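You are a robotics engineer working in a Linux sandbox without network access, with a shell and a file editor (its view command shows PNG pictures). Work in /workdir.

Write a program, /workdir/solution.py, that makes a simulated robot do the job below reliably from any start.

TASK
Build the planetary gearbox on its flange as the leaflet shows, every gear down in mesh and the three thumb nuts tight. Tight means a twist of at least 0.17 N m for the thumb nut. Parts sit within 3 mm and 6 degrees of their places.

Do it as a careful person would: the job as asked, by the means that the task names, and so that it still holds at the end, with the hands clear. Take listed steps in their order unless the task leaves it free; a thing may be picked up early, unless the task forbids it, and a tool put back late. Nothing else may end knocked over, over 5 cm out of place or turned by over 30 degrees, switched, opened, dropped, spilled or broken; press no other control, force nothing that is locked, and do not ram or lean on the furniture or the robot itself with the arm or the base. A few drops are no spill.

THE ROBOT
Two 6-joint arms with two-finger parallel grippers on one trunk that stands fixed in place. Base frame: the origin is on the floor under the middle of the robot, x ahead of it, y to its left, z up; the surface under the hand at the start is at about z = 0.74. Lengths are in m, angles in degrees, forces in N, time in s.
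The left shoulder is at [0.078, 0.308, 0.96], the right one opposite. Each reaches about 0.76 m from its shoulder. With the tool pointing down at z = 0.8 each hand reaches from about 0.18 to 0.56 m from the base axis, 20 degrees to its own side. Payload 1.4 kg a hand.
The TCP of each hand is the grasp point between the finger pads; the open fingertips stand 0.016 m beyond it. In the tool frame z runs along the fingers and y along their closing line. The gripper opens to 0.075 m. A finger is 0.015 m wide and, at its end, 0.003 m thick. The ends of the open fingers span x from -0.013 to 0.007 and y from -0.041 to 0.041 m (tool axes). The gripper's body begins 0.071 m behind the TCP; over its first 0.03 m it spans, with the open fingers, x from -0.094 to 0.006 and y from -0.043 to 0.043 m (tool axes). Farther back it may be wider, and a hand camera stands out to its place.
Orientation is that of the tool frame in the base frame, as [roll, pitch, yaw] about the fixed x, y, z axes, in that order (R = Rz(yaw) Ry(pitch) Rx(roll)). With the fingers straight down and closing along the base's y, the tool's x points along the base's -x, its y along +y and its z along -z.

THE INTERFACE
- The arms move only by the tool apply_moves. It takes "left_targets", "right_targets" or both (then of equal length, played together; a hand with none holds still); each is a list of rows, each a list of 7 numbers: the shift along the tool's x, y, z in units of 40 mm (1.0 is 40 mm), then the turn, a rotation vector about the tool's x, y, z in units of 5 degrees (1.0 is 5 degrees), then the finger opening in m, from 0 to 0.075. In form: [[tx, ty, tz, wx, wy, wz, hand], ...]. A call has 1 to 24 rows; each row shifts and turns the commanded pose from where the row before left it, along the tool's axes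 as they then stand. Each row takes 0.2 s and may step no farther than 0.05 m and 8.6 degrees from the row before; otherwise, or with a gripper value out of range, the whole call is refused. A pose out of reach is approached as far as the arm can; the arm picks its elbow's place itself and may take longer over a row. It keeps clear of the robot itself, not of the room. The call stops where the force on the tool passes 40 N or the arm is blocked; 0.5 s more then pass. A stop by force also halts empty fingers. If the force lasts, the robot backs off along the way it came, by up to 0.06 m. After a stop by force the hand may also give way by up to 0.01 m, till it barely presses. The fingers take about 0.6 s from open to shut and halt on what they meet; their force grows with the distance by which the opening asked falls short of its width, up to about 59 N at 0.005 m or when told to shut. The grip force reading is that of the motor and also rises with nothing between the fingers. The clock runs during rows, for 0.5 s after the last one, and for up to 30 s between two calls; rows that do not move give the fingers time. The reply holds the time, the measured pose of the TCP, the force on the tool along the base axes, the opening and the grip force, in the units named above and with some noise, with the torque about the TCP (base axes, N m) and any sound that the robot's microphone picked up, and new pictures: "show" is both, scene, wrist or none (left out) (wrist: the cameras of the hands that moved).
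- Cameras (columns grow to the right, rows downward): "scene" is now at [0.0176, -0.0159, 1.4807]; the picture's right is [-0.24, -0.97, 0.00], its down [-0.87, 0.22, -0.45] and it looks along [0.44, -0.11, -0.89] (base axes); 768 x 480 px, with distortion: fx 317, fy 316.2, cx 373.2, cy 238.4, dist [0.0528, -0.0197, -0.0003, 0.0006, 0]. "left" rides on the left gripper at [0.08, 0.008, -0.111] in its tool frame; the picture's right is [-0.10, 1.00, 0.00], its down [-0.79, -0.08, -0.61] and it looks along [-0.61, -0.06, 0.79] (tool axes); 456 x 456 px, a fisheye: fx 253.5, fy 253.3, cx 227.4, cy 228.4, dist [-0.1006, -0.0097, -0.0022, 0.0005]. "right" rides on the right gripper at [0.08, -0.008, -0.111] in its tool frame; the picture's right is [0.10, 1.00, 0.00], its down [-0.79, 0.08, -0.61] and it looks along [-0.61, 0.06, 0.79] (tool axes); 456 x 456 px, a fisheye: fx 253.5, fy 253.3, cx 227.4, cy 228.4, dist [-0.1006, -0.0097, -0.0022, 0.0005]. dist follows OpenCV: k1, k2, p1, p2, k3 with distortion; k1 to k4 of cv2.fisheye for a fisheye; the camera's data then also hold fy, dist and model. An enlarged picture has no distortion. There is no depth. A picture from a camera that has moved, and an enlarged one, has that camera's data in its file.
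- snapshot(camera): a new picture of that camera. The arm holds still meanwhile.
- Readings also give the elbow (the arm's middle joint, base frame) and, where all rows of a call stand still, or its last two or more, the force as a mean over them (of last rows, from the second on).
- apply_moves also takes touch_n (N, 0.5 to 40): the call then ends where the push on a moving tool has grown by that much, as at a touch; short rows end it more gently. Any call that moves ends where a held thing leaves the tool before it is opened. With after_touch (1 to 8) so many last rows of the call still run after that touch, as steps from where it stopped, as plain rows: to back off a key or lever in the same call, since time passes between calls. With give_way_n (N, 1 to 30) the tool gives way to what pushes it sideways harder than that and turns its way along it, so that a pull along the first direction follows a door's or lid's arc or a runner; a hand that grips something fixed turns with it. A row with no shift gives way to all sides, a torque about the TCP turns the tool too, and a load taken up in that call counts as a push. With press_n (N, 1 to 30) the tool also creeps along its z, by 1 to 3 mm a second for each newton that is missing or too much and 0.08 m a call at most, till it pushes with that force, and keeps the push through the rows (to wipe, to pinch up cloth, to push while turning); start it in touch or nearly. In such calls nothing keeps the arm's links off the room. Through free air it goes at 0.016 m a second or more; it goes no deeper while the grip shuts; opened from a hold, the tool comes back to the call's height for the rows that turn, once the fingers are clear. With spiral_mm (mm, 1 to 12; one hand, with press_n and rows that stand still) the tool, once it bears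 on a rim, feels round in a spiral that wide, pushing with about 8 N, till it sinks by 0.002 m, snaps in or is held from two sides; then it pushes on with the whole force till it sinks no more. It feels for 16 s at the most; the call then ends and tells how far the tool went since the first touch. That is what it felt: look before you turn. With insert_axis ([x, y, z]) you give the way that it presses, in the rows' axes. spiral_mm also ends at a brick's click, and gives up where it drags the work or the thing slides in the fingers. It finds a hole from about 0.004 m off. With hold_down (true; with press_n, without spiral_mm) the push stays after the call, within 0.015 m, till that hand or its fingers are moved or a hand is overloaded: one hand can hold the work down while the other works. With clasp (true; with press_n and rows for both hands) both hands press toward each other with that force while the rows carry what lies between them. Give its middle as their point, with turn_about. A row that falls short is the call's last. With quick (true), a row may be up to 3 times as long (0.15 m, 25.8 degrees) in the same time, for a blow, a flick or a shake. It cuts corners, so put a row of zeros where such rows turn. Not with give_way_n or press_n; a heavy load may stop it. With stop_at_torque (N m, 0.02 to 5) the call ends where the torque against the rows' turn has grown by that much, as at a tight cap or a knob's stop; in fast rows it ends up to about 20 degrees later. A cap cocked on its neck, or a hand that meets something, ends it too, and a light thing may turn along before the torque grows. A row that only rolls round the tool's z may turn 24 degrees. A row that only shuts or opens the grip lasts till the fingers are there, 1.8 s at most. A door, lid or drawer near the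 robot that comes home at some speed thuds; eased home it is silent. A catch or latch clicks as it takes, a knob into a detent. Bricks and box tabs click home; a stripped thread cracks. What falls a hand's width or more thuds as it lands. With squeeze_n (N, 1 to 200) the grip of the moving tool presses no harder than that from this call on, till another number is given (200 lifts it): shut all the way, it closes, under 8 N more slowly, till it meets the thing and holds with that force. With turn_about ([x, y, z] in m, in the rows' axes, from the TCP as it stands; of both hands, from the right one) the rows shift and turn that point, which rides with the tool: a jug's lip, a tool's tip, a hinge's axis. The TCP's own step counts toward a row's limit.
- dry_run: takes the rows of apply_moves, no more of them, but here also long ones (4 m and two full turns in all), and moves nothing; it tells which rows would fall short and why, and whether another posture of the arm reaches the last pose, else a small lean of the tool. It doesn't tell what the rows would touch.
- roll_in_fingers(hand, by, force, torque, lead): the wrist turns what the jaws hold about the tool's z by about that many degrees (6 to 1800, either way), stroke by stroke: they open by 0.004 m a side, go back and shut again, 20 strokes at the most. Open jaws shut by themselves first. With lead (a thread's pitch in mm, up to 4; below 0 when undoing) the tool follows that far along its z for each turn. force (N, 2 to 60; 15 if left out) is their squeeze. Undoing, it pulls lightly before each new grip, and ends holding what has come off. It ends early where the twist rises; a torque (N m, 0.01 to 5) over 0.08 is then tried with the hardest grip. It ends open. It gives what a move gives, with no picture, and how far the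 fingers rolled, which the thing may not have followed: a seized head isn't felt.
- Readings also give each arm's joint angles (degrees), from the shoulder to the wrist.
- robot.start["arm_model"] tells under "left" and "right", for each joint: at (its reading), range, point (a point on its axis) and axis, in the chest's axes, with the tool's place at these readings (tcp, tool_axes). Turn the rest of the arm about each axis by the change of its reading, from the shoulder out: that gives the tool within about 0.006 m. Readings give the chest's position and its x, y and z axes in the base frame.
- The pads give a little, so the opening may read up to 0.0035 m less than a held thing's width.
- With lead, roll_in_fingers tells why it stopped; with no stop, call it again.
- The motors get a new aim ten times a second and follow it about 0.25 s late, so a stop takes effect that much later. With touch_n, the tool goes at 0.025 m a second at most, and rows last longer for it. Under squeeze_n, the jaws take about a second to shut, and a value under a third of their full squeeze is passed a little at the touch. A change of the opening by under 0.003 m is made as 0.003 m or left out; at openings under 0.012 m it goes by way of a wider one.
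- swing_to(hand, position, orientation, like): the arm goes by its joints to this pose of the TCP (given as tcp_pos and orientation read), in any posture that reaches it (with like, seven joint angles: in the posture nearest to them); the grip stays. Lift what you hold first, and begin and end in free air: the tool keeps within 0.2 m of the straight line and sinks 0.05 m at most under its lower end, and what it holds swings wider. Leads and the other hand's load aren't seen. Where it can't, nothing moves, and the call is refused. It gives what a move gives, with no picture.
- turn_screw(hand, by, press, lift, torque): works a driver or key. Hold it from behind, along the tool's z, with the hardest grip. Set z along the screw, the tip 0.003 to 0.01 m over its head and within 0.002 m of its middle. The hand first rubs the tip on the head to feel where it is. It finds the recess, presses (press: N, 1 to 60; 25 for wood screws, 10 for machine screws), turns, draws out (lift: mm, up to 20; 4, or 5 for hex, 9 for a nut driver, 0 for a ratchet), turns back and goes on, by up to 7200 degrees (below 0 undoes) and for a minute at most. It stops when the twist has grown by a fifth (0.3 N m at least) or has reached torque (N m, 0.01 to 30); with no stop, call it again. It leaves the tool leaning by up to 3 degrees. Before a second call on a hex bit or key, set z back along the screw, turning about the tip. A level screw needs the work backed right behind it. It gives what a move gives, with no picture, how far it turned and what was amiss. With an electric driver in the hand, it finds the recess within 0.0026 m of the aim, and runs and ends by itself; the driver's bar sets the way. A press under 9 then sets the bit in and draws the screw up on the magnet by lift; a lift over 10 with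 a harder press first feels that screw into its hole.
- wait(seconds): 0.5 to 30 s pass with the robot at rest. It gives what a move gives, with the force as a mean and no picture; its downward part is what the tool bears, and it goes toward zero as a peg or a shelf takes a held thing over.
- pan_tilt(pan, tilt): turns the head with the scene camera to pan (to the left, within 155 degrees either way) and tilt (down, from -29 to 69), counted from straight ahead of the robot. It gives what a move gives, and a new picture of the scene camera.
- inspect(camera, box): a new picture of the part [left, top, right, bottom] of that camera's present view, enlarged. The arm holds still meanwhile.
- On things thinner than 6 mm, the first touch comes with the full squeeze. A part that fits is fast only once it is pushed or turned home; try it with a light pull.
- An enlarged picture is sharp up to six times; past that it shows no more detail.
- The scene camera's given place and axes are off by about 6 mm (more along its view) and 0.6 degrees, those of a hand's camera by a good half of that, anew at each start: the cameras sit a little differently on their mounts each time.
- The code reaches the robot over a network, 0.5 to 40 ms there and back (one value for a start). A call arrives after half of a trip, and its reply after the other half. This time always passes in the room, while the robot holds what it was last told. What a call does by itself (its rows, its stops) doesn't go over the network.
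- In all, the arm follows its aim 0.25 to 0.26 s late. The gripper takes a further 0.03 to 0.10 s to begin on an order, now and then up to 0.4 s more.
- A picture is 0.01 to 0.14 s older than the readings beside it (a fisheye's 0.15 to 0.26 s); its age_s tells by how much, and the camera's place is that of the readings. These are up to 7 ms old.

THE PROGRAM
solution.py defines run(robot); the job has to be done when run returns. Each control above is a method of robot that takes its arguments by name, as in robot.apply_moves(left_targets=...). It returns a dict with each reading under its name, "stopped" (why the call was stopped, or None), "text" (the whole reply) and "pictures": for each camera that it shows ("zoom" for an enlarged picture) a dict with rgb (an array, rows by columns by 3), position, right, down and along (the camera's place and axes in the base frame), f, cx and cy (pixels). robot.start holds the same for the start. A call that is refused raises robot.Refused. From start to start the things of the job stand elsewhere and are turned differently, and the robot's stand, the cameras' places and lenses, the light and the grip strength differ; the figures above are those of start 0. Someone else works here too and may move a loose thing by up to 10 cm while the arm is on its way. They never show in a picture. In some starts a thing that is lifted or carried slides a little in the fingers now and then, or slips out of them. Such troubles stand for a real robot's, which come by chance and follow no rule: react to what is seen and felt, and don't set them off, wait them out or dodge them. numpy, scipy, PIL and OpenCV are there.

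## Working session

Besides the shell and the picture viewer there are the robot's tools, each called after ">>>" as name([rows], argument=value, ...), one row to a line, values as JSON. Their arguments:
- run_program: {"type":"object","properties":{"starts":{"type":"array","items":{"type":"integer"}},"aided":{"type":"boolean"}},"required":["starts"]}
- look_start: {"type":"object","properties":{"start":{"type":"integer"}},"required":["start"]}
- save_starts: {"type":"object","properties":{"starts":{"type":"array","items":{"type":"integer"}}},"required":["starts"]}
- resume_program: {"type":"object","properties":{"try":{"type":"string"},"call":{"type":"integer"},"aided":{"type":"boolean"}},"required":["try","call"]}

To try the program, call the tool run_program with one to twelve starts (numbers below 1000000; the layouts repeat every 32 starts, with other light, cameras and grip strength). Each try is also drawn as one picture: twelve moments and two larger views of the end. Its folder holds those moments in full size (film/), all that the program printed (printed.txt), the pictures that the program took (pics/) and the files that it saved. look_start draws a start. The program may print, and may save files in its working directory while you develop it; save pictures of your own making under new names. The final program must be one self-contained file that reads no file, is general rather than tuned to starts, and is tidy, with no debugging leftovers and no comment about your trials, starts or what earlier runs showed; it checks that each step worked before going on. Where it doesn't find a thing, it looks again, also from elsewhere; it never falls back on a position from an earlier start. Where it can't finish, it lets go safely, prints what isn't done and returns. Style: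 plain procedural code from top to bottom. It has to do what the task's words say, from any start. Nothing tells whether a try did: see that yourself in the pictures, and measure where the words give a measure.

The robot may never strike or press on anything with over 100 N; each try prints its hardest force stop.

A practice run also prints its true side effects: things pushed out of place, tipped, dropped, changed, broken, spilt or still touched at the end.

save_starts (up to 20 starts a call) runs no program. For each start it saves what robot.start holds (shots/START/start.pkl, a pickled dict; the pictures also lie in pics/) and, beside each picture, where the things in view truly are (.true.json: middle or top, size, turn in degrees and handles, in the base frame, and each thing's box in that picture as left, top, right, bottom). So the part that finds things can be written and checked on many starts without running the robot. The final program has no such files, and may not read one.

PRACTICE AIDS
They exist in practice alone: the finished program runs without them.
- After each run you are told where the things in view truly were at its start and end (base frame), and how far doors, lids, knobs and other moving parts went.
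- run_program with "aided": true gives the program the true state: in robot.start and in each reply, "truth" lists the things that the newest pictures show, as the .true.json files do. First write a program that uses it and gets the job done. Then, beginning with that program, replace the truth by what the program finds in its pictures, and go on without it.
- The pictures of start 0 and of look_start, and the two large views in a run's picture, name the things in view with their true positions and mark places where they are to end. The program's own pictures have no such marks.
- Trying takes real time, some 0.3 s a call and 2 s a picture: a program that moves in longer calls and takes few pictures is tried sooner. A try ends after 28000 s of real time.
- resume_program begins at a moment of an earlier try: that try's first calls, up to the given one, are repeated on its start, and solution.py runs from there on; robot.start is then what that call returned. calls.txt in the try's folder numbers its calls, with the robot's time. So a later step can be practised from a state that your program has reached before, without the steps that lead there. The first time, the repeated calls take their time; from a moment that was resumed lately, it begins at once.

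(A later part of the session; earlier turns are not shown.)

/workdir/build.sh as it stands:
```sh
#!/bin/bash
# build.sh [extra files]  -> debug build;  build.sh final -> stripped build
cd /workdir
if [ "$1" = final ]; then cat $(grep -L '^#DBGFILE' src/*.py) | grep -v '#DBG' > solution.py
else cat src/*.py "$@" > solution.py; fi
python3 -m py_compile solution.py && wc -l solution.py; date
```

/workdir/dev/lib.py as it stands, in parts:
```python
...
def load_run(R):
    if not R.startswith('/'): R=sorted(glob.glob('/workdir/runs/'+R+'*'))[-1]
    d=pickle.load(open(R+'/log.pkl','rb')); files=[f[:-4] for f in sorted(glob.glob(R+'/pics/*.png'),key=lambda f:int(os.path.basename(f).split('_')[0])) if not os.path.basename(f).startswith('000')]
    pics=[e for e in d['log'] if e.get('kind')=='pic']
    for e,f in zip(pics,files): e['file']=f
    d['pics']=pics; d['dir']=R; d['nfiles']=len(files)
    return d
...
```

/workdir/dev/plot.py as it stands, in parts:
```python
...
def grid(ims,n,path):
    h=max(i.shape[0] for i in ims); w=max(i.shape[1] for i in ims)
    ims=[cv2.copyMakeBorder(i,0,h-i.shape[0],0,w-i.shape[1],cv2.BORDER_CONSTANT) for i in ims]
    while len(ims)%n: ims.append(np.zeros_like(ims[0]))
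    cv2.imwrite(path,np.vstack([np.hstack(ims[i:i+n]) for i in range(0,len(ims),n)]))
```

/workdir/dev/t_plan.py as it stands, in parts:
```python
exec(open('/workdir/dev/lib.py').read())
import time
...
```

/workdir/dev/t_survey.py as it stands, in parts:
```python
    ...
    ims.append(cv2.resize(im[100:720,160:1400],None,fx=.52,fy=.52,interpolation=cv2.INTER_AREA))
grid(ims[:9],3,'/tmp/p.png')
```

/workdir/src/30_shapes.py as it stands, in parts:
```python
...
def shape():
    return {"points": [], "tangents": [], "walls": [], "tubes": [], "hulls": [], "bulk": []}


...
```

```bash
cd /workdir; cat src/60_plan.py src/70_handle.py
```

```text
# ---------------------------------------------------------------- keeping clear, and choosing grips and places

PAD = np.array([-0.5, 0.0, 16.0])
# The gripper's body, its camera and the wrist, as boxes in the tool's frame with some room round them.
HAND_BOXES = np.array([[(-100, -50, -101), (12, 50, -66)], [(8, -38, -160), (112, 38, -88)], [(-100, -55, -300), (15, 55, -101)]], float)
# For each kind: how far from its axis it is gripped, how high the fingertips are for building it in and for moving it, its width there.
GRIP = {"flange": (49, 27, 27, 5), "bush": (0, 11, 7, 38), "blue": (0, 19, 19, 58), "orange": (0, 17, 13, 58),
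        "ring": (39.3, 15.5, 13, 9.5), "planet": (0, 10, 4, 26.3), "red": (0, 26, 26, 9.8), "cover": (0, 16.5, 16.5, 26),
        "nut": (0, 4, 3, 23.6)}
BUILDING_LEANS = (0, 8, 16)
MOVING_LEANS = (0, 10, 20, 28, 36, 43, 50)
work = {"spot": None, "keep free": []}


def corners_of(boxes):
    return np.array([(x, y, z) for low, high in boxes for x in (low[0], high[0]) for y in (low[1], high[1]) for z in (low[2], high[2])])


def obstacles(p=None, skip=None):
    near = [apply(thing["T"], SHAPES[thing["kind"]]["skin"]) for thing in things if thing["where"] != "hand" and thing is not skip]
    points = np.vstack(near + [np.zeros((1, 3))])
    return points if p is None else points[norm(points[:, :2] - p[:2]) < np.clip(130 + 2 * (points[:, 2] - p[2]), 130, 350)]


def load_boxes(arm):
    if not arm["held"]:
        return np.zeros((0, 2, 3))
    points = apply(arm["hold"], SHAPES[arm["held"]["kind"]]["skin"])
    return np.array([[points.min(0), points.max(0)]])


def lowest(T, width, load=()):
    """How high above the table the lowest point of the hand and its load is."""
    fingers = [(x, side * width / 2, z) for z, back, front, _, _ in FINGER for x in (back, front) for side in (1, -1)]
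    return apply(T, np.vstack([fingers, corners_of([*HAND_BOXES, *load])]))[:, 2].min() - TABLE


def clearance(T, width, points, load=()):
    """How far the hand at T, opened to width, stays from the points."""
    if len(points) == 0:
        return 99.0
    P = apply(inverse(T), points)
    back, front, inner, outer = (np.interp(-P[:, 2], -FINGER[:, 0], FINGER[:, k]) for k in (1, 2, 3, 4))
    across = np.abs(P[:, 1]) - width / 2
    gaps = np.stack([np.maximum(0.72 * (back - P[:, 0]), P[:, 0] - front), np.maximum(inner - across, across - outer),
                     np.maximum(P[:, 2] - 16, -70 - P[:, 2])], 1)
    return min(norm(gap.clip(0)).min() for gap in [gaps] + [np.maximum(low - P, P - high) for low, high in [*HAND_BOXES, *load]])


def route(arm, T, height, pull):
    """Joint angles to T by way of poses that high above the table and that far drawn in, or None."""
    stations = [arm["now"]]
    for U in (tool_now(arm), T) if height else ():
        lift = max(0, height - lowest(U, arm["grip"], load_boxes(arm))) * UP
        for inward in range(pull, 400, 20):
            q = reachable(arm, shifted(U, lift - polar(np.clip(distance_from(arm, U[:3, 3]) - 280, 0, inward), bearing(arm, U[:3, 3]))))
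            if q is not None:
                stations.append(q)
                break
    stations.append(reachable(arm, T))
    if stations[-1] is None:
        return None
    return [q for a, b in zip(stations, stations[1:]) if np.abs(a - b).max() > 0.2 * DEG or b is stations[-1] for q in joint_path(arm, a, b)]


def travel(arm, T, grip=None):
    """Takes the hand to T by the lowest way that keeps clear of everything."""
    for other in arms.values():
        if other is not arm and not other["parked"] and not arm.get("parking"):
            park(other)
    points, load = obstacles(), load_boxes(arm)
    width = arm["width"] if grip is None else grip
    room_at = lambda U: min(clearance(U, width, points, load), lowest(U, width, load))
    wanted, best = min(14, room_at(tool_now(arm)) - 2, room_at(T) - 2), (-99, None)
    for height, pull in ((0, 0), (75, 0), (135, 0), (135, 80), (160, 200)):
        path = route(arm, T, height, pull)
        if path is None:
            raise RuntimeError("a pose is out of reach")
        poses = [true_pose(arm, (a + b) / 2) for a, b in zip(path, path[1:])] + [true_pose(arm, q) for q in path]
        away = np.array([min(norm(U[:3, 3] - T[:3, 3]), norm(U[:3, 3] - tool_now(arm)[:3, 3])) for U in poses])
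        spare = (np.array([room_at(U) for U in poses]) - np.minimum(wanted + 0.3 * away, 20)).min()
        best = max(best, (spare, path), key=lambda option: option[0])
        if spare >= 0:
            break
    trace("   travel", arm["hand"], height, pull, "spare", float(best[0]), "rows", len(best[1]), T[:3, 3])  #DBG
    arm["parked"] = False
    if drive(arm, best[1], grip):
        raise RuntimeError("the arm was stopped on its way")
    relax(arm)


def park(arm):
    """Swings an arm out to its side, away from the other one and out of the head's view."""
    if not arm["parked"]:
        arm["parking"] = True
        if not things:
            drive(arm, joint_path(arm, arm["now"], reachable(arm, tool_pose(out_from(arm, 230, bearing(arm, tool_now(arm)[:3, 3]), 990), heading_of(tool_now(arm))))))
        travel(arm, tool_pose(out_from(arm, 240, arm["side"] * 65 * DEG, 960), arm["side"] * 65 * DEG))
        arm["parked"], arm["parking"] = True, False


def grips(kind, leans, building):
    """The tool's poses in a part's frame at which it can be gripped, each with its lean."""
    radius, height = GRIP[kind][0], GRIP[kind][1 if building else 2]
    for heading in (np.arange(15, 360, 30) if kind == "planet" else np.arange(5, 360, 10)) * DEG:
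        ways = THIRDS if kind == "flange" else (heading + 90 * DEG, heading - 90 * DEG) if radius else (0,)
        for way in ways:
            for lean in np.array(leans) * DEG:
                yield tool_pose(polar(radius, way, height + 7 * abs(np.sin(lean))), heading, lean) @ frame(-PAD), lean


def opening_for(kind, room):
    return min(OPEN, max(14, GRIP[kind][3] + 2 * room))


def pose_cost(arm, T, width, points, known):
    """How awkward a pose of the hand is; infinite where it would touch something or is plainly out of reach."""
    wrist = apply(T, [-44, 0, -240])
    way = bearing(arm, wrist)
    stretch, twist = norm(wrist - out_from(arm, 20, way, arm["points"][1][2])), abs(wrap(heading_of(T) - way))
    if stretch > 520 or twist > 108 * DEG or distance_from(arm, T[:3, 3]) < 230:
        return np.inf
    key = (T[:3] * [200, 200, 200, 1]).round().tobytes()
    if key not in known:
        known[key] = clearance(shifted(T, 3.5 * UP), width, points) if lowest(T, width) > 1 else 0
    if known[key] < 2.5:
        return np.inf
    return (max(0, stretch - 450) / 40) ** 2 + (twist / (70 * DEG)) ** 2 + (max(0, 9 - known[key]) / 3) ** 2


def can_work_at(arm, T, lift):
    return all(reachable(arm, shifted(T, d)) is not None for d in (lift * UP, polar(4, bearing(arm, T[:3, 3]), -4)))


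def plan_transfer(thing, seats, leans, building, hands=HANDS, lift=30):
    """The best arm, grip and seat for taking a thing to one of the seats, given as (cost, pose), or None."""
    kind, options, known = thing["kind"], [], {}
    here = obstacles(thing["T"][:3, 3])
    there = {S[:3, 3].round().tobytes(): S[:3, 3] for _, S in seats}
    there = {key: obstacles(p, thing) for key, p in there.items()}
    for hand in hands:
        arm = arms[hand]
        for G, lean in grips(kind, leans, building):
            cost = pose_cost(arm, thing["T"] @ G, opening_for(kind, 6), here, known) + (lean / ((14 if building else 30) * DEG)) ** 2
            if cost < np.inf:
                options.append((cost + 0.5 * arm["parked"], hand, G))
    plans = []
    for cost, hand, G in sorted(options, key=lambda option: option[0]):
        if plans and cost + min(extra for extra, _ in seats) > plans[0][0]:
            break
        arm, ends = arms[hand], []
        if not can_work_at(arm, thing["T"] @ G, 30):
            continue
        for extra, S in seats:
            if not plans or cost + extra < plans[0][0]:
                ends.append((cost + extra + pose_cost(arm, S @ G, opening_for(kind, 3.5), there[S[:3, 3].round().tobytes()], known), S))
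        for total, S in sorted(ends, key=lambda end: end[0])[:6]:
            if total < (plans[0][0] if plans else np.inf) and can_work_at(arm, S @ G, lift):
                plans = [(total, arm, G, S)]
    return plans[0][1:] if plans else None


def distance_to_way(P, a, b):
    """How far the points P lie, seen from above, from the line between a and b."""
    P, a, way = P[..., :2], a[:2], (b - a)[:2]
    return norm(P - a - np.clip((P - a) @ way / max(way @ way, 1e-9), 0, 1)[..., None] * way)


def in_the_way(P):
    """For each loose thing, whether it would hinder bringing the flange to each of the points P and building there."""
    start = the("flange")[0]["T"][:3, 3]
    loose = [thing for thing in things if thing["where"] == "table" and thing["kind"] not in ("flange", "leaflet")]
    middles, sizes = np.array([middle_of(thing) for thing in loose]).reshape(-1, 3), np.array([SIZE[thing["kind"]] for thing in loose])
    return loose, np.array([distance_to_way(middles, start, p) < sizes + (78 if norm(p - start) > 1 else 0) for p in P])


def choose_work_spot():
    """A place for the flange where an upright hand reaches all of it, with few parts to move out of its way."""
    start = the("flange")[0]["T"][:3, 3]
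    P = np.vstack([start, GRID[:200:5, 305:560:5].reshape(-1, 3)])
    near, far = np.sort([distance_from(arm, P) for arm in arms.values()], axis=0)
    P, near, far = (x[(room_to_edge(P) > 85) & (near > 300) & (near < 440)] for x in (P, near, far))
    loose, hinders = in_the_way(P)
    effort = np.array([1.0 if thing["kind"] in GRIP else 1e3 for thing in loose])
    cost = ((near - 365).clip(0) / 22) ** 2 + ((far - 420).clip(0) / 50) ** 2 + hinders @ effort + norm(P - start) / 150
    return P[cost.argmin()]


def free_places(thing):
    """Free places on the table for a thing, as (cost, point), the cheaper the better it can be built in from there."""
    P, size = GRID[:270:7, 130:730:7].reshape(-1, 3), SIZE[thing["kind"]]
    room = np.minimum(room_to_edge(P) + 8, distance_to_way(P, the("flange")[0]["T"][:3, 3], work["spot"]) - 72) - size
    for other in things:
        if other["kind"] == "leaflet":
            x, y, _ = apply(inverse(other["T"]), P).T
            room = np.minimum(room, np.maximum(-x, np.abs(y) - 210) - 30 - size)
        elif other is not thing and other["where"] == "table":
            room = np.minimum(room, norm(P[:, :2] - middle_of(other)[:2]) - SIZE[other["kind"]] - size)
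    cost = np.min([((distance_from(arm, P) - 420).clip(0) / 22) ** 2 + ((300 - distance_from(arm, P)).clip(0) / 15) ** 2 for arm in builders(thing)], axis=0)
    cost = cost + ((40 - room).clip(0) / 10) ** 2 + norm(P - thing["T"][:3, 3]) / 300
    places = []
    for k in np.argsort(np.where(room > 16, cost, np.inf))[:(room > 16).sum()]:
        if all(norm(P[k] - p) > 45 for _, p in places) and len(places) < 60:
            places.append((cost[k], P[k]))
    return places


def builders(thing):
    """The arms that are near enough to the work spot to build a thing in."""
    nearest, other = sorted(arms.values(), key=lambda arm: distance_from(arm, work["spot"]))
    fit = distance_from(other, work["spot"]) < (430 if thing["kind"] == "nut" else 465) and thing.get("moves", 0) < 1
    return [nearest, other] if fit else [nearest]


# ---------------------------------------------------------------- taking, moving and putting down

def allowed(across, height, tilt, yaw):
    return np.array([across, across, height, tilt * DEG, tilt * DEG, yaw * DEG])


def set_grip(arm, opening):
    """Moves the fingers and waits till they are still."""
    relax(arm, 5, opening)
    for _ in range(3):
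        if abs(arm["width"] - opening) < 1.5 or (opening == 0 and arm["squeeze"] > 25):
            break
        relax(arm, 3)


def rise(arm, height):
    for share in (1, 0.7, 0.4, 0.2):
        if go_straight(arm, shifted(tool_now(arm), share * height * UP), 9):
            break
    relax(arm)


def find_loose(arm, thing):
    """Measures a thing that is not held, whether it stands on the table or not. Returns its pose as the hand sees it."""
    if thing["where"] == "table" and tilt_of(thing["T"]) < 3 * DEG:
        view = locate(arm, thing, 8 if arm["landmark"] is thing else 14) or locate(arm, thing, 35)
        if view is None:
            raise RuntimeError(f"the {thing['kind']} is not where it was")
        return level(view["seen at"]) @ frame((view["seen at"][2, 3] - TABLE) * UP)
    view = look(arm, middle_of(thing), max(SIZE[thing["kind"]], HEIGHT[thing["kind"]] * 0.6) + 14)
    poses = spun(thing["T"], PERIOD.get(thing["kind"], 0) / 2 * DEG, 10 * DEG)
    T, support, _ = search([view], group_of(thing), poses, disc_of_shifts(12, 2), 2, allowed(8, 1, 6, 6), neighbours(thing))
    trace("find", thing["kind"], support, difference(T, thing["T"]) / SC)  #DBG
    trace_fit(view, group_of(thing), T, neighbours(thing), support)  #DBG
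    if support < 0.55:
        raise RuntimeError(f"the {thing['kind']} is not where it was")
    thing["T"] = T
    return T


def above(arm, T, thing, gap):
    """The pose T raised till the fingertips are gap higher than a thing's top, or as far as the arm can."""
    top = apply(thing["T"], SHAPES[thing["kind"]]["skin"])[:, 2].max()
    lift = top + gap - apply(T, PAD)[2]
    for inward in range(0, 100, 10):
        U = shifted(T, lift * UP - polar(inward, bearing(arm, T[:3, 3])))
        if reachable(arm, U) is not None:
            return U
    raise RuntimeError(f"the {thing['kind']} is out of reach")


def close_on(arm, thing, G):
    """Brings the open fingers round a thing at the grip G and shuts them."""
    kind = thing["kind"]
    roomy = clearance(thing["T"] @ G, opening_for(kind, 8), obstacles(thing["T"][:3, 3])) > 5
    travel(arm, above(arm, thing["T"] @ G, thing, 12), opening_for(kind, 8 if roomy else 5))
    seen_at = find_loose(arm, thing)
    T = seen_at @ G
    if norm((T - tool_now(arm))[:2, 3]) > 2.5:
        go_straight(arm, shifted(T, min(tool_now(arm)[2, 3] - T[2, 3], 30) * UP), 8, hold=0)
    if not go_straight(arm, T, 6):
        raise RuntimeError(f"the hand could not get down to the {kind}")
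    relax(arm)
    if tool_now(arm)[2, 3] - T[2, 3] > 4.5:
        raise RuntimeError(f"the fingers landed on something by the {kind}")
    settle(arm, T, PAD, allowed(1.8, 1.1, 1.2, 3))
    set_grip(arm, 0)
    trace("grip", kind, "width", arm["width"], "squeeze", arm["squeeze"], difference(tool_now(arm), T) / SC)  #DBG
    if abs(arm["width"] - GRIP[kind][3]) > 4:
        set_grip(arm, opening_for(kind, 8))
        raise RuntimeError(f"the fingers did not close on the {kind}")
    return seen_at


def take(arm, thing, G):
    seen_at = close_on(arm, thing, G)
    hold = inverse(tool_now(arm)) @ seen_at
    # The pads draw the part to the middle between them and set it parallel to them.
    off = hold @ G
    arm["hold"] = frame((off[0, 3], 0, off[2, 3]), turn((0, turn_vector(off[:3, :3])[1], 0))) @ inverse(G)
    arm["held"], arm["landmark"], thing["where"] = thing, None, "hand"
    rise(arm, 30)
    check_hold(arm)


def check_hold(arm, view=None):
    """Measures how the held part sits in the fingers."""
    thing = arm["held"]
    kind = thing["kind"]
    if arm["width"] < 0.5 * GRIP[kind][3]:
        forget_held(arm)
        raise RuntimeError(f"the {kind} slipped out of the fingers")
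    thing["T"] = T = tool_now(arm) @ arm["hold"]
    view = view or look(arm, middle_of(thing), max(SIZE[kind], HEIGHT[kind] * 0.6) + 6)
    view = dict(view, blockers=view["blockers"][:1])
    least, others = LEAST_SUPPORT.get(kind, 0.6), neighbours(thing)
    T, support, _ = search([view], group_of(thing), spun(T, 2 * DEG, 2 * DEG), disc_of_shifts(2.5, 0.8), 0.8, allowed(1.5, 0.8, 2, 4), others, tries=2)
    if support < least + 0.12:
        pivot = tool_now(arm) @ frame(PAD - 5 * UP)
        poses = [U for a in np.arange(-20, 21, 5) * DEG for U in spun(pivot @ frame(R=turn((0, a, 0))) @ inverse(pivot) @ thing["T"], 10 * DEG * (kind in PERIOD), 5 * DEG)]
        wide = search([view], group_of(thing), poses, disc_of_shifts(8, 1.6, (-6, -3, 0, 3)), 1.6, allowed(4, 3, 4, 5), others, tries=4)
        T, support = wide[:2] if wide[1] > support + 0.03 else (T, support)
    if kind not in PERIOD:
        T = T @ upright(yaw=yaw_of(inverse(T) @ thing["T"]))
    trace("hold", kind, "sup", support, "change", difference(T, thing["T"]) / SC, "tilt", tilt_of(T) / DEG)  #DBG
    trace_fit(view, group_of(thing), T, others, support, "hold")  #DBG
    if support < least - 0.15:
        raise RuntimeError(f"the {kind} can't be made out in the fingers")
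    thing["T"], arm["hold"] = T, inverse(tool_now(arm)) @ T


def forget_held(arm):
    things[:] = [thing for thing in things if thing is not arm["held"]]
    arm["held"] = None


def lower(arm, T, stride, wiggle=None):
    """Lowers the hand toward T stride by stride, pressing lightly where it is held up. Returns how far above T it ends."""
    stuck = 0
    while stuck < (5 if wiggle else 2):
        left = tool_now(arm)[2, 3] - T[2, 3]
        if left < 0.5 or (left < 1.6 and stuck):
            break
        goal = shifted(T, max(left - (min(5 + 1.5 * stuck, 9) if stuck else stride), -3.5) * UP)
        path = straight_path(arm, shifted(T, left * UP), goal, arm["now"], 4)
        if path and wiggle and stuck > 1:
            swings = [joints_for(arm, wiggle(goal, share * (stuck - 1)), path[-1]) for share in (0.5, 1, 1, 0, -1, -1, -1, 0, 0)]
            path += [q for q in swings if q is not None]
        if path is None or drive(arm, path, free=False):
            raise RuntimeError("the hand was stopped on its way down")
        gained = left - (tool_now(arm)[2, 3] - T[2, 3])
        stuck = stuck + 1 if gained < 0.45 * min(stride, left + 1, 5) else 0
        trace("   lower", "left", float(left - gained), "stuck", stuck, difference(tool_now(arm), T)[[0, 1, 3, 4, 5]] / SC[[0, 1, 3, 4, 5]], "F", arm["force"])  #DBG
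    return tool_now(arm)[2, 3] - T[2, 3]


def let_go(arm, where, room):
    thing = arm["held"]
    thing["T"], thing["where"], arm["held"] = tool_now(arm) @ arm["hold"], where, None
    set_grip(arm, opening_for(thing["kind"], room))
    return thing


def put_down(arm, S):
    kind = arm["held"]["kind"]
    travel(arm, shifted(S @ inverse(arm["hold"]), 22 * UP))
    check_hold(arm)
    T = S @ inverse(arm["hold"])
    if not go_straight(arm, shifted(T, 5 * UP), 6) or lower(arm, T, 6) > 5:
        raise RuntimeError(f"the {kind} would not go down on the table")
    relax(arm)
    thing = let_go(arm, "table", 6)
    thing["T"] = S
    rise(arm, HEIGHT[kind] - GRIP[kind][2] + 20)
    find_loose(arm, thing)


def look_first(arm, thing, G):
    travel(arm, above(arm, thing["T"] @ G, thing, 35), OPEN)
    find_loose(arm, thing)


def shift_thing(thing):
    """Moves a thing to a free place from which it can better be built in."""
    def plan(hands):
        places = free_places(thing)
        seats = [(cost, frame(p, turn((0, 0, yaw + yaw_of(thing["T"]))))) for cost, p in places for yaw in np.arange(0, 360, 30) * DEG]
        leans = MOVING_LEANS
        if tilt_of(thing["T"]) > 15 * DEG:
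            leans = range(-70, 71, 10)
            for cost, p in places:
                toward = bearing(min(builders(thing), key=lambda arm: distance_from(arm, p)), p) + np.pi
                for off in (0, 30, -30, 60, -60):
                    R = turn((0, 0, toward + off * DEG - np.arctan2(thing["T"][1, 2], thing["T"][0, 2])))
                    seats.append((cost + 6 + abs(off) / 30, frame(p + (thing["T"][2, 3] - TABLE) * UP, R @ thing["T"][:3, :3])))
        found = plan_transfer(thing, seats, leans, False, hands)
        if found is None:
            raise RuntimeError(f"no way was found to move the {thing['kind']}")
        return found
    arm, G, _ = plan(HANDS)
    look_first(arm, thing, G)
    arm, G, S = plan([arm["hand"]])
    trace("SHIFT", thing["kind"], arm["hand"], thing["T"][:2, 3], "to", S[:2, 3], "lean", tilt_of(G @ frame(R=POINTING_DOWN)) / DEG)  #DBG
    take(arm, thing, G)
    put_down(arm, S)
    thing["moves"] = thing.get("moves", 0) + 1


def draw_flange():
    """Draws the flange over the table to the work spot by its foremost stud."""
    flange, options, known = the("flange")[0], [], {}
    way, points = (work["spot"] - flange["T"][:3, 3]), obstacles(flange["T"][:3, 3])
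    for arm in arms.values():
        for G, lean in grips("flange", MOVING_LEANS, False):
            T = flange["T"] @ G
            ahead = unit(way[:2]) @ unit((apply(T, PAD) - flange["T"][:3, 3])[:2])
            cost = pose_cost(arm, T, opening_for("flange", 8), points, known) + 6 * (1 - ahead) + (lean / (30 * DEG)) ** 2
            options.append((cost + 2 * (1 - abs(np.cos(heading_of(T) - np.arctan2(way[1], way[0])))), arm["hand"], G))
    for cost, hand, G in sorted(options, key=lambda option: option[0]):
        arm = arms[hand]
        if cost == np.inf:
            raise RuntimeError("the flange is out of reach")
        if can_work_at(arm, flange["T"] @ G, 90) and reachable(arm, shifted(flange["T"] @ G, way)) is not None:
            break
    trace("DRAW", hand, flange["T"][:2, 3], "to", work["spot"][:2], "lean", tilt_of(G @ frame(R=POINTING_DOWN)) / DEG)  #DBG
    close_on(arm, flange, G)
    held_at = tool_now(arm)
    for _ in range(int(norm(way) / 30) + 3):
        way, begin = work["spot"] - flange["T"][:3, 3], tool_now(arm)
        stud = apply(begin, PAD) - flange["T"][:3, 3]
        if norm(way) < 12 or abs(way[:2] @ unit(stud[:2])) < 6:
            break
        goal = frame(np.r_[begin[:2, 3] + (unit(way) * min(norm(way), 40))[:2], held_at[2, 3]], held_at[:3, :3])
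        pull_to(arm, goal)
        move_thing(flange, shifted(flange["T"], (tool_now(arm) - begin)[:3, 3] * [1, 1, 0]))
        fit_drawn_flange(arm, flange)
    relax(arm, 4)
    set_grip(arm, opening_for("flange", 8))
    rise(arm, STUD_TOP - GRIP["flange"][1] + 15)
    set_landmark(arm, flange, 8, 10 * DEG)
    find_loose(arm, flange)


def pull_to(arm, T):
    """Moves toward T against a load, letting the aim run ahead of the joints by as much as it takes."""
    for _ in range(14):
        left = difference(T, tool_now(arm))
        if norm(left[:2]) < 4:
            break
        left[:2] *= min(1, 9 / norm(left[:2]))
        q = joints_for(arm, nudged(tool_now(arm), left), arm["now"])
        if q is None:
            break
        aim = arm["now"] + (arm["aim"] - arm["now"] + q - arm["now"]).clip(-np.array([5, 6, 8, 20, 20, 10]) * DEG, np.array([5, 6, 8, 20, 20, 10]) * DEG)
        if send(arm, [(aim + arm["aim"]) / 2, aim, aim]):
            raise RuntimeError("the flange would not slide")
        trace("   pull", difference(T, tool_now(arm)) / SC, "lead", (arm["aim"] - arm["now"]) / DEG)  #DBG


def fit_drawn_flange(arm, flange):
    view = look(arm, middle_of(flange), 90)
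    T, support, _ = search([view], group_of(flange), spun(flange["T"], 30 * DEG, 3.5 * DEG), disc_of_shifts(28, 3.5), 3.5, allowed(20, 4, 3, 20))
    trace("drawn", support, T[:3, 3], "tilt", tilt_of(T) / DEG)  #DBG
    trace_fit(view, group_of(flange), T, [], support)  #DBG
    if support > 0.45:
        move_thing(flange, level(T))
```

```bash
cd /workdir; cat src/80_build.py src/90_run.py dev/main.py dev/lib.py dev/mkstate.py dev/plot.py
```

```text
# ---------------------------------------------------------------- building the gearbox

STEPS = ["bush", "blue", "ring"] + ["planet"] * 3 + ["orange", "ring"] + ["planet"] * 3 + ["red", "cover"] + ["nut"] * 3
STAGE_HEIGHT = 26.0
# Heights of a part's underside above the table: at home in the first stage, and where it first meets what it goes on.
HOME = {"bush": 10.4, "blue": 6.0, "ring": 20.0, "planet": 36.0, "orange": 38.0, "red": 62.0, "cover": 72.0, "nut": 87.0}
DEPTH = {"bush": 9.6, "blue": 22.0, "planet": 16.0, "orange": 16.0, "red": 18.0}
TURNS_FREELY = ("bush", "blue", "nut")
ORANGE_TEETH = 0 * DEG


def top_carrier():
    carriers = the("blue", "stack") + the("orange", "stack")
    return carriers[-1] if carriers else None


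def meshed_planet(carrier, ring, third):
    """The pose of a planet on one of a carrier's pins with its teeth in the gaps of a ring's."""
    way, gap = yaw_of(carrier) + third, yaw_of(ring) + 5 * DEG
    return frame(apply(carrier, polar(PIN_RADIUS, third)) * [1, 1, 0] + (ring[2, 3] + HOME["planet"] - HOME["ring"]) * UP, turn((0, 0, 3 * gap - 2 * way)))


def seats_for(kind):
    """All poses in which the next part of this kind is at home, and how far above them it first meets the work."""
    F, rings = the("flange")[0]["T"], the("ring", "stack")
    centre = shifted(F, HOME[kind] * UP)
    if kind == "planet":
        taken_pins = [planet["third"] for planet in the("planet", "stack") if planet["carrier"] is top_carrier()]
        homes = [meshed_planet(top_carrier()["T"], rings[-1]["T"], third) for third in THIRDS if third not in taken_pins]
    elif kind in ("orange", "red"):
        teeth = 4 * yaw_of(top_carrier()["T"]) - 3 * (yaw_of(rings[-1]["T"]) + 5 * DEG) + 15 * DEG - ORANGE_TEETH * (kind == "orange")
        homes = [upright(*top_carrier()["T"][:2, 3], centre[2, 3], teeth)]
    elif kind == "nut":
        studs = [centre @ frame(polar(STUD_RADIUS, third)) for third in THIRDS]
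        homes = [S for S in studs if all(norm((S - nut["T"])[:2, 3]) > 20 for nut in the("nut", "stack"))]
    elif kind == "blue":
        homes = [upright(*the("bush")[0]["T"][:2, 3], centre[2, 3])]
    else:
        homes = [shifted(centre, STAGE_HEIGHT * len(rings) * (kind == "ring") * UP)]
    step = 10 if kind in TURNS_FREELY else 120 if kind in ("ring", "cover") else 30
    seats = [S @ upright(yaw=yaw * DEG) for S in homes for yaw in range(0, 360, step)]
    return seats, DEPTH.get(kind, TABLE + STUD_TOP - seats[0][2, 3])


def nearest_seat(kind, T):
    seats, depth = seats_for(kind)
    S = min(seats, key=lambda S: norm((S - T)[:2, 3]) + abs(wrap(yaw_of(S) - yaw_of(T))) / DEG / 10)
    return (upright(*S[:3, 3], yaw_of(T)) if kind in TURNS_FREELY else S), depth


def see_work(arm, view=None):
    """Measures the flange and how the top carrier stands. Returns the view, and what takes the model's frame to the hand's."""
    flange = the("flange")[0]
    view = locate(arm, flange, 4 if arm["landmark"] is flange else 10, view) or locate(arm, flange, 30)
    if view is None:
        raise RuntimeError("the flange is not where it was")
    local = view["seen at"] @ inverse(flange["T"])
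    carrier = top_carrier()
    if carrier and not the("cover", "stack"):
        planets = [planet for planet in the("planet", "stack") if planet["carrier"] is carrier]
        others = [(SHAPES[thing["kind"]], local @ thing["T"]) for thing in [flange] + stack() if not any(thing is own for own in [carrier] + planets)]
        placed = lambda T: [meshed_planet(T, the("ring", "stack")[-1]["T"], planet["third"]) for planet in planets]
        group_at = lambda T: [(SHAPES[carrier["kind"]], np.eye(4))] + [(SHAPES["planet"], inverse(T) @ U) for U in placed(T)]
        T = max(spun(carrier["T"], 12 * DEG, 1.5 * DEG), key=lambda T: sweep([view], group_at(T), [local @ T], disc_of_shifts(1, 0.7), 0.9, others).max())
        fit, support, _ = refine([view], group_at(T), local @ T, local @ T, allowed(0.5, 0.3, 0.4, 1.5), others, reach=0.9)
        trace("   carrier", support, difference(inverse(local) @ fit, carrier["T"]) / SC)  #DBG
        trace_fit(view, group_at(T), fit, others, support)  #DBG
        if support > 0.4:
            fit = inverse(local) @ fit
            carrier["T"] = upright(*fit[:2, 3], carrier["T"][2, 3], yaw_of(fit))
            for planet, U in zip(planets, placed(carrier["T"])):
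                planet["T"] = U
    return view, local


def aim_at_seat(arm, near):
    """Looks at the work and the held part. Returns the tool's pose with that part at home, the seat, and its depth."""
    thing = arm["held"]
    check_hold(arm)
    local = see_work(arm)[1]
    S, depth = nearest_seat(thing["kind"], near)
    return local @ S @ inverse(arm["hold"]), S, depth


def over_work(arm, T):
    """The pose T raised till the hand and its load clear the studs, and drawn in if the arm can't get that high."""
    lift = max(0, STUD_TOP + 16 - lowest(T, arm["width"], load_boxes(arm))) * UP
    for inward in range(0, 100, 10):
        U = shifted(T, lift - polar(inward, bearing(arm, T[:3, 3])))
        if reachable(arm, U) is not None:
            return U
    raise RuntimeError("the work is out of reach")


def line_up(arm, S, offset):
    """Brings the held part just over its seat, so that turning the shoulder alone takes it in. Returns as aim_at_seat."""
    T, S, depth = aim_at_seat(arm, S)
    underside = arm["hold"][:3, 3]
    for _ in range(4):
        entry = shifted(T, depth * UP + offset)
        q = joints_for(arm, entry, arm["now"])
        if q is None:
            raise RuntimeError("the work is out of reach")
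        hover = true_pose(arm, q - np.eye(6)[1] * 5.5 / distance_from(arm, entry[:3, 3]))
        miss = difference(hover, tool_now(arm))
        if norm(miss[:2]) > 3 or abs(miss[2]) > 3 or norm(miss[3:]) > 2 * DEG:
            if miss[2] < -25:
                go_straight(arm, shifted(hover, -miss[2] * 0.8 * UP), 8, hold=0)
            if not go_straight(arm, hover, 7):
                raise RuntimeError("the hand could not get down to the work")
            relax(arm)
            T, S, depth = aim_at_seat(arm, S)
        elif settle(arm, entry, underside, allowed(0.45, 0.45, 0.9, 0.45 if arm["held"]["kind"] in ("ring", "cover") else 1.5), 1) > 2:
            T, S, depth = aim_at_seat(arm, S)
        else:
            break
    return T, S, depth


def dip(arm, T):
    """Turns the shoulder alone till the tool would be as low as T."""
    drop = (tool_now(arm)[2, 3] - T[2, 3]) / -jacobian(arm, arm["now"])[2, 1]
    aims = [leading_aim(arm, arm["now"] + np.eye(6)[1] * drop * share, np.eye(6)[1]) for share in (0.2, 0.5, 0.8, 1, 1, 1)]
    if send(arm, aims):
        raise RuntimeError("the hand was stopped on its way down")


def fit_in(arm, S):
    """Puts the held part on its seat and lets go."""
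    kind = arm["held"]["kind"]
    travel(arm, over_work(arm, S @ inverse(arm["hold"])))
    for offset in [np.zeros(3)] * 2 + [polar(0.8, way * DEG) for way in (0, 180, 90, 270)]:
        T, S, depth = line_up(arm, S, offset)
        dip(arm, shifted(T, (depth - 3) * UP))
        trace("   dipped", float(tool_now(arm)[2, 3] - T[2, 3] - depth), difference(tool_now(arm), T) / SC)  #DBG
        axis = T @ arm["hold"]
        swing = (1 if kind in ("ring", "cover") else 4) * DEG
        left = lower(arm, T, 7 if depth < 25 else 12, lambda U, share: axis @ upright(yaw=swing * share) @ inverse(axis) @ U)
        trace("FIT", kind, "left", float(left), "of", float(depth))  #DBG
        if left < 2.5:
            break
        relax(arm)
        go_straight(arm, shifted(T, (depth + 6) * UP), 6)
        relax(arm)
    else:
        raise RuntimeError(f"the {kind} would not go in")
    relax(arm)
    thing = let_go(arm, "stack", 3.5)
    thing["T"] = S
    if kind == "planet":
        thing["carrier"] = top_carrier()
        thing["third"] = min(THIRDS, key=lambda third: norm((apply(top_carrier()["T"], polar(PIN_RADIUS, third)) - S[:3, 3])[:2]))
    things[:] = [other for other in things if other is not thing] + [thing]
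    go_straight(arm, shifted(T, 8 * UP), 5, hold=0)
    go_straight(arm, over_work(arm, T), 10)
    relax(arm)
    return thing


def check_seated(arm, thing):
    """Measures how high a part that was just built in sits above its seat."""
    view, local = see_work(arm)
    kind = thing["kind"]
    others = [(SHAPES[other["kind"]], local @ other["T"]) for other in the("flange") + stack() if other is not thing]
    poses = spun(local @ thing["T"], {"blue": 20, "orange": 16, "planet": 10, "red": 15}.get(kind, 0) * DEG, 4 * DEG)
    T, support, _ = search([view], group_of(thing), poses, np.outer(np.arange(-3, 20.0), UP), 1.0, allowed(0.4, 5, 1.5, 3), others)
    off = difference(inverse(local) @ T, thing["T"])
    trace("SEATED", kind, "sup", support, off / SC)  #DBG
    trace_fit(view, group_of(thing), T, others, support, "seated")  #DBG
    thing["T"] = nudged(thing["T"], off * [1, 1, 0, 0, 0, kind in PERIOD])
    return off[2]


def plan_building(kind, candidates, hands=HANDS):
    seats, depth = seats_for(kind)
    for thing in candidates:
        leans = (0,) if kind == "nut" else BUILDING_LEANS if tilt_of(thing["T"]) < 15 * DEG else (-16, -8) + BUILDING_LEANS
        plan = plan_transfer(thing, [(0, S) for S in seats], leans, True, hands, depth + 14)
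        if plan:
            return (thing, *plan)
    return None


def build_next():
    """Does one piece of the next step: builds its part in, or else moves it to where that can be done."""
    kind = STEPS[len(stack())]
    candidates = sorted(the(kind, "table"), key=lambda thing: min(distance_from(arm, thing["T"][:3, 3]) for arm in builders({"kind": kind})))
    if not candidates:
        raise RuntimeError(f"no {kind} was found")
    plan = plan_building(kind, candidates)
    if plan:
        thing, arm, G, _ = plan
        look_first(arm, thing, G)
        plan = plan_building(kind, [thing], [arm["hand"]])
        candidates = [thing]
    if not plan:
        return shift_thing(candidates[0])
    thing, arm, G, S = plan
    trace("BUILD", len(stack()), kind, arm["hand"], thing["T"][:2, 3], "lean", tilt_of(G @ frame(R=POINTING_DOWN)) / DEG, "twist", wrap(heading_of(S @ G) - bearing(arm, S[:3, 3])) / DEG)  #DBG
    take(arm, thing, G)
    if kind == "nut":
        return screw_on(arm, S)
    check_seated(arm, fit_in(arm, S))


# ---------------------------------------------------------------- the job

def survey(robot):
    for arm in arms.values():
        park(arm)
    for pan, tilt in ((0, 58), (12, 52), (-12, 64)):
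        if read_survey(survey_views(robot, pan, tilt)) and not any(missing(kind) for kind in GRIP):
            break
    trace("SURVEY missing", {kind: missing(kind) for kind in COUNT if missing(kind)})  #DBG


def calibrate(arm):
    """Learns how the camera sits on the hand, then the arm's errors from looking at the flange from several sides."""
    flange = the("flange")[0]
    middle = middle_of(flange)
    way = bearing(arm, middle)
    for aside in (0, 20, -20):
        travel(arm, tool_pose(out_from(arm, 330, arm["side"] * aside * DEG, 930), 0))
        if calibrate_mount(arm):
            break
    for heading, lean, height, back in ((0, 10, 905, 60), (0, 38, 900, 60), (65, 0, 890, 70), (0, 0, 890, 80), (-65, 0, 890, 70), (-20, 22, 920, 90)):
        for inward in range(0, 300, 20):
            p = middle - polar(back, way + heading * DEG) - polar(inward, way)
            T = tool_pose((p[0], p[1], height), way + heading * DEG, lean * DEG)
            if reachable(arm, T) is not None and clearance(T, OPEN, obstacles()) > 30:
                travel(arm, T, OPEN)
                locate(arm, flange)
                break


def prepare_work_spot():
    """Does one piece of bringing the flange to where it can be built on. Returns whether it is there."""
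    flange = the("flange")[0]
    if work["spot"] is None:
        work["spot"] = choose_work_spot()
        trace("SPOT", work["spot"])  #DBG
    if norm(work["spot"] - flange["T"][:3, 3]) < 30:
        work["spot"] = flange["T"][:3, 3].copy()
        return True
    loose, hinders = in_the_way([work["spot"]])
    for thing, hinder in zip(loose, hinders[0]):
        if hinder:
            shift_thing(thing)
            return False
    draw_flange()
    return False


def do_job(robot):
    while len(stack()) < len(STEPS):
        checkpoint(robot)  #DBG
        if prepare_work_spot():
            build_next()


def begin(robot):
    for hand in HANDS:
        set_up_arm(robot, hand)
        regain_aim(arms[hand])
    survey(robot)
    for arm in arms.values():
        calibrate(arm)
def run(robot):
    robot = Counting(robot)
    try:
        if "STATE" in globals():
            robot.calls = STATE_CALL
            restore(robot, STATE)
        else:
            begin(robot)
        globals().get("experiment", do_job)(robot)
    except Exception:
        trace(traceback.format_exc()); print(traceback.format_exc()[-700:])
    finally:
        trace_end(robot)
import glob,json,pickle,sys,os
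for _f in sorted(glob.glob('/workdir/src/*.py')): exec(compile(open(_f).read(),_f,'exec'))
exec(open('/workdir/dev/plot.py').read())
np.set_printoptions(precision=2,suppress=True,linewidth=200)
def load_pic(path):
    j=json.load(open(path+'.json')); j['rgb']=cv2.imread(path+'.png')[:,:,::-1].copy(); return j
def overlay(view,items,k=2,crop=None,others=()):
    im=cv2.resize(view['image'][:,:,::-1].clip(0,255).astype(np.uint8),None,fx=k,fy=k,interpolation=cv2.INTER_CUBIC); allp=[]
    for n,(g,T) in enumerate(items):
        P,D=visible_edges(view,g,T,others)
        if not len(P): continue
        px=project(view,apply(T,P)); allp.append(px)
        for u in px: cv2.circle(im,(int(((u[0]+.5)*k-.5)*8),int(((u[1]+.5)*k-.5)*8)),7,[(0,255,0),(255,0,255),(255,255,0),(0,0,255)][n%4],-1,cv2.LINE_AA,3)
    if crop and allp:
        a=np.vstack(allp)*k; c=(a.min(0)+a.max(0))/2; w=(a.max(0)-a.min(0)).max()*.58
        im=cv2.warpAffine(im,np.array([[1,0,w-c[0]],[0,1,w-c[1]]])*crop/(2*w),(crop,crop),flags=cv2.INTER_AREA)
    return im
KEY={'gearbox flange':'flange','bronze bush':'bush','blue output carrier':'blue','orange sun carrier':'orange','ring gear':'ring','planet gear':'planet','red sun gear':'red','gearbox cover':'cover','thumb nut':'nut','carrier holder':'holder'}
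I4=np.eye(4)
def load_run(R):
    if not R.startswith('/'): R=sorted(glob.glob('/workdir/runs/'+R+'*'))[-1]
    d=pickle.load(open(R+'/log.pkl','rb')); files=[f[:-4] for f in sorted(glob.glob(R+'/pics/*.png'),key=lambda f:int(os.path.basename(f).split('_')[0])) if not os.path.basename(f).startswith('000')]
    pics=[e for e in d['log'] if e.get('kind')=='pic']
    for e,f in zip(pics,files): e['file']=f
    d['pics']=pics; d['dir']=R; d['nfiles']=len(files)
    return d
class FakeRobot:
    def __init__(s,start): s.start=start
def truthT(t): return upright(t['centre'][0]*1000,t['centre'][1]*1000,740,t['yaw']*DEG)
import sys,glob,zlib,base64
f=glob.glob('/workdir/runs/%s*/state_%04d.pkl'%(sys.argv[1],int(sys.argv[2])))[0]
open('/tmp/state.py','w').write('STATE_CALL=%d\nSTATE="%s"\n'%(int(sys.argv[2]),base64.b64encode(zlib.compress(open(f,'rb').read())).decode())); print(f)
import numpy as np, cv2
COL=[(200,0,0),(0,0,220),(0,150,0),(200,0,200),(0,160,200),(100,100,0),(0,0,0)]
def panel(series,title='',w=420,h=300,line=True):
    im=np.full((h,w,3),255,np.uint8)
    X=np.concatenate([s[0] for s in series]);Y=np.concatenate([s[1] for s in series])
    x0,x1,y0,y1=X.min(),X.max(),Y.min(),Y.max()
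    x1+=1e-9;y1+=1e-9
    f=lambda x,y:(int(45+(x-x0)/(x1-x0)*(w-55)),int(h-22-(y-y0)/(y1-y0)*(h-45)))
    def ticks(a,b):
        st=10**np.floor(np.log10((b-a)/2.5)); st*= 5 if (b-a)/st>15 else 2 if (b-a)/st>8 else 1
        return np.arange(np.ceil(a/st)*st,b,st)
    for t in ticks(x0,x1): cv2.line(im,f(t,y0),f(t,y1),(225,225,225)); cv2.putText(im,f'{t:.3g}',(f(t,y0)[0]-8,h-6),0,.35,(0,0,0))
    for t in ticks(y0,y1): cv2.line(im,f(x0,t),f(x1,t),(225,225,225)); cv2.putText(im,f'{t:.3g}',(2,f(x0,t)[1]+4),0,.35,(0,0,0))
    for k,s in enumerate(series):
        P=[f(a,b) for a,b in zip(s[0],s[1])]
        for i,p in enumerate(P):
            cv2.circle(im,p,2,COL[k%7],-1)
            if i and line: cv2.line(im,P[i-1],p,COL[k%7],1,cv2.LINE_AA)
    cv2.putText(im,title,(50,14),0,.45,(0,0,0))
    return im
def grid(ims,n,path):
    h=max(i.shape[0] for i in ims); w=max(i.shape[1] for i in ims)
    ims=[cv2.copyMakeBorder(i,0,h-i.shape[0],0,w-i.shape[1],cv2.BORDER_CONSTANT) for i in ims]
    while len(ims)%n: ims.append(np.zeros_like(ims[0]))
    cv2.imwrite(path,np.vstack([np.hstack(ims[i:i+n]) for i in range(0,len(ims),n)]))
```

View /workdir/start0/pics/000_scene.png

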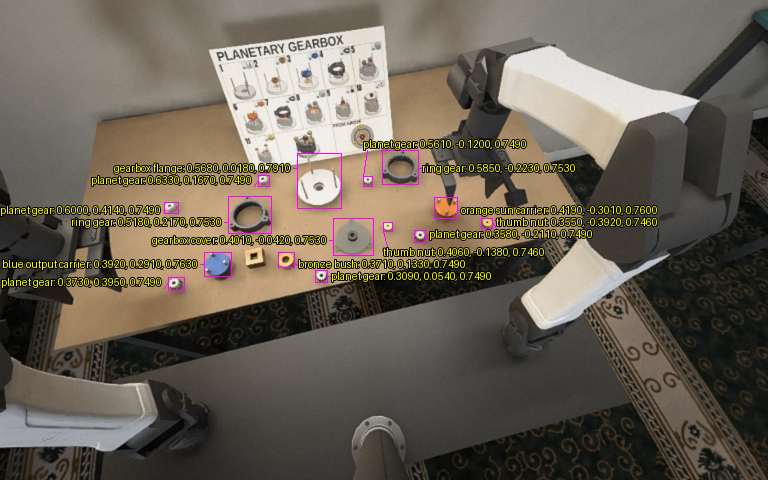

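```bash
cd /workdir; ./build.sh dev/main.py; cat > dev/fits.py <<'EOF'
# usage: fits.py RUN ncols size n1 n2 ... (picture numbers; a-b ranges) -> /tmp/p.png with fit overlays
import sys; sys.path.insert(0,'/workdir/dev')
exec(open('/workdir/dev/lib.py').read())
d=load_run(sys.argv[1]); ncols=int(sys.argv[2]); size=int(sys.argv[3]); ns=[]; plain='-p' in sys.argv
for a in sys.argv[4:]:
    if a=='-p': continue
    ns+= list(range(int(a.split('-')[0]),int(a.split('-')[1])+1)) if '-' in a else [int(a)]
pics={e['n']:e for e in d['pics']}; ims=[]
for n in ns:
    e=pics[n]; im=cv2.imread(e['file']+'.png'); k=size/im.shape[1]
    im=cv2.resize(im,None,fx=k,fy=k,interpolation=cv2.INTER_AREA if k<1 else cv2.INTER_CUBIC); t=str(n)
    for j,f in enumerate([f for f in d['log'] if f.get('kind')=='fit' and f['n']==n]):
        t+=' %.2f'%f['support']
        if not plain:
            for u in f['pixels']: cv2.circle(im,(int(((u[0]+.5)*k-.5)*8),int(((u[1]+.5)*k-.5)*8)),5,[(0,255,0),(255,0,255),(255,255,0),(0,0,255)][j%4],-1,cv2.LINE_AA,3)
    cv2.putText(im,t[:30],(4,14),0,.5,(0,0,0),3); cv2.putText(im,t[:30],(4,14),0,.5,(255,255,255),1); ims.append(im)
grid(ims,ncols,'/tmp/p.png')
EOF
ls runs | tail -5
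```

```text
1958 solution.py
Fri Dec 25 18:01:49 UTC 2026
009_start37
009_start41
009_start8
010_start7
011_start7
```

>>> run_program(starts=[3], aided=true)

```text
start 3: the program ran to its end; ended at 687 s after 487 calls; force stops 0; side effects: gear planet is still touched; picture: runs/012_start3/film.png
truly, at the start (base frame, m): gearbox flange middle [0.465, 0.041, 0.791], turned 86.0 degrees; bronze bush middle [0.551, 0.349, 0.749], turned -115.0 degrees; blue output carrier middle [0.399, 0.176, 0.763], turned 135.0 degrees; orange sun carrier middle [0.389, -0.371, 0.76], turned -57.0 degrees; ring gear middle [0.558, 0.239, 0.753], turned -72.0 degrees; planet gear middle [0.323, 0.32, 0.749], turned 19.0 degrees; planet gear middle [0.451, 0.491, 0.749], turned -170.0 degrees; planet gear middle [0.3, 0.37, 0.749], turned 83.0 degrees; ring gear middle [0.464, -0.143, 0.753], turned 96.0 degrees; planet gear middle [0.422, -0.24, 0.749], turned -58.0 degrees; planet gear middle [0.368, -0.11, 0.749], turned -172.0 degrees; planet gear middle [0.565, -0.227, 0.749], turned 113.0 degrees; red sun gear middle [0.289, 0.189, 0.764], turned 1.0 degrees; gearbox cover middle [0.309, 0.058, 0.753], turned -74.0 degrees; thumb nut middle [0.622, -0.045, 0.746], turned 171.0 degrees; thumb nut middle [0.299, -0.135, 0.746], turned -57.0 degrees
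truly, at the end (base frame, m): gearbox flange middle [0.315, 0.031, 0.791], turned 66.0 degrees; bronze bush middle [0.315, 0.031, 0.759], turned 83.0 degrees; blue output carrier middle [0.315, 0.031, 0.769], turned 128.0 degrees; orange sun carrier middle [0.389, -0.371, 0.76], turned -57.0 degrees; ring gear middle [0.558, 0.239, 0.753], turned -72.0 degrees; planet gear middle [0.323, 0.32, 0.749], turned 19.0 degrees; planet gear middle [0.451, 0.491, 0.749], turned -170.0 degrees; planet gear middle [0.346, 0.025, 0.805], turned -79.0 degrees; ring gear middle [0.309, 0.034, 0.773], turned 66.0 degrees; planet gear middle [0.422, -0.24, 0.749], turned -58.0 degrees; planet gear middle [0.368, -0.11, 0.749], turned -172.0 degrees; planet gear middle [0.565, -0.227, 0.749], turned 113.0 degrees; red sun gear middle [0.289, 0.189, 0.764], turned 1.0 degrees; gearbox cover middle [0.428, 0.359, 0.753], turned -14.0 degrees; thumb nut middle [0.622, -0.045, 0.746], turned 171.0 degrees; thumb nut middle [0.299, -0.135, 0.746], turned -57.0 degrees
^^^
  File "solution.py", line 1936, in do_job
    build_next()
    ~~~~~~~~~~^^
  File "solution.py", line 1881, in build_next
    check_seated(arm, fit_in(arm, S))
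                      ~~~~~~^^^^^^^^
  File "solution.py", line 1811, in fit_in
    T, S, depth = line_up(arm, S, offset)
                  ~~~~~~~^^^^^^^^^^^^^^^^
  File "solution.py", line 1775, in line_up
    T, S, depth = aim_at_seat(arm, S)
                  ~~~~~~~~~~~^^^^^^^^
  File "solution.py", line 1758, in aim_at_seat
    local = see_work(arm)[1]
            ~~~~~~~~^^^^^
  File "solution.py", line 1734, in see_work
    raise RuntimeError("the flange is not where it was")
RuntimeError: the flange is not where it was
```

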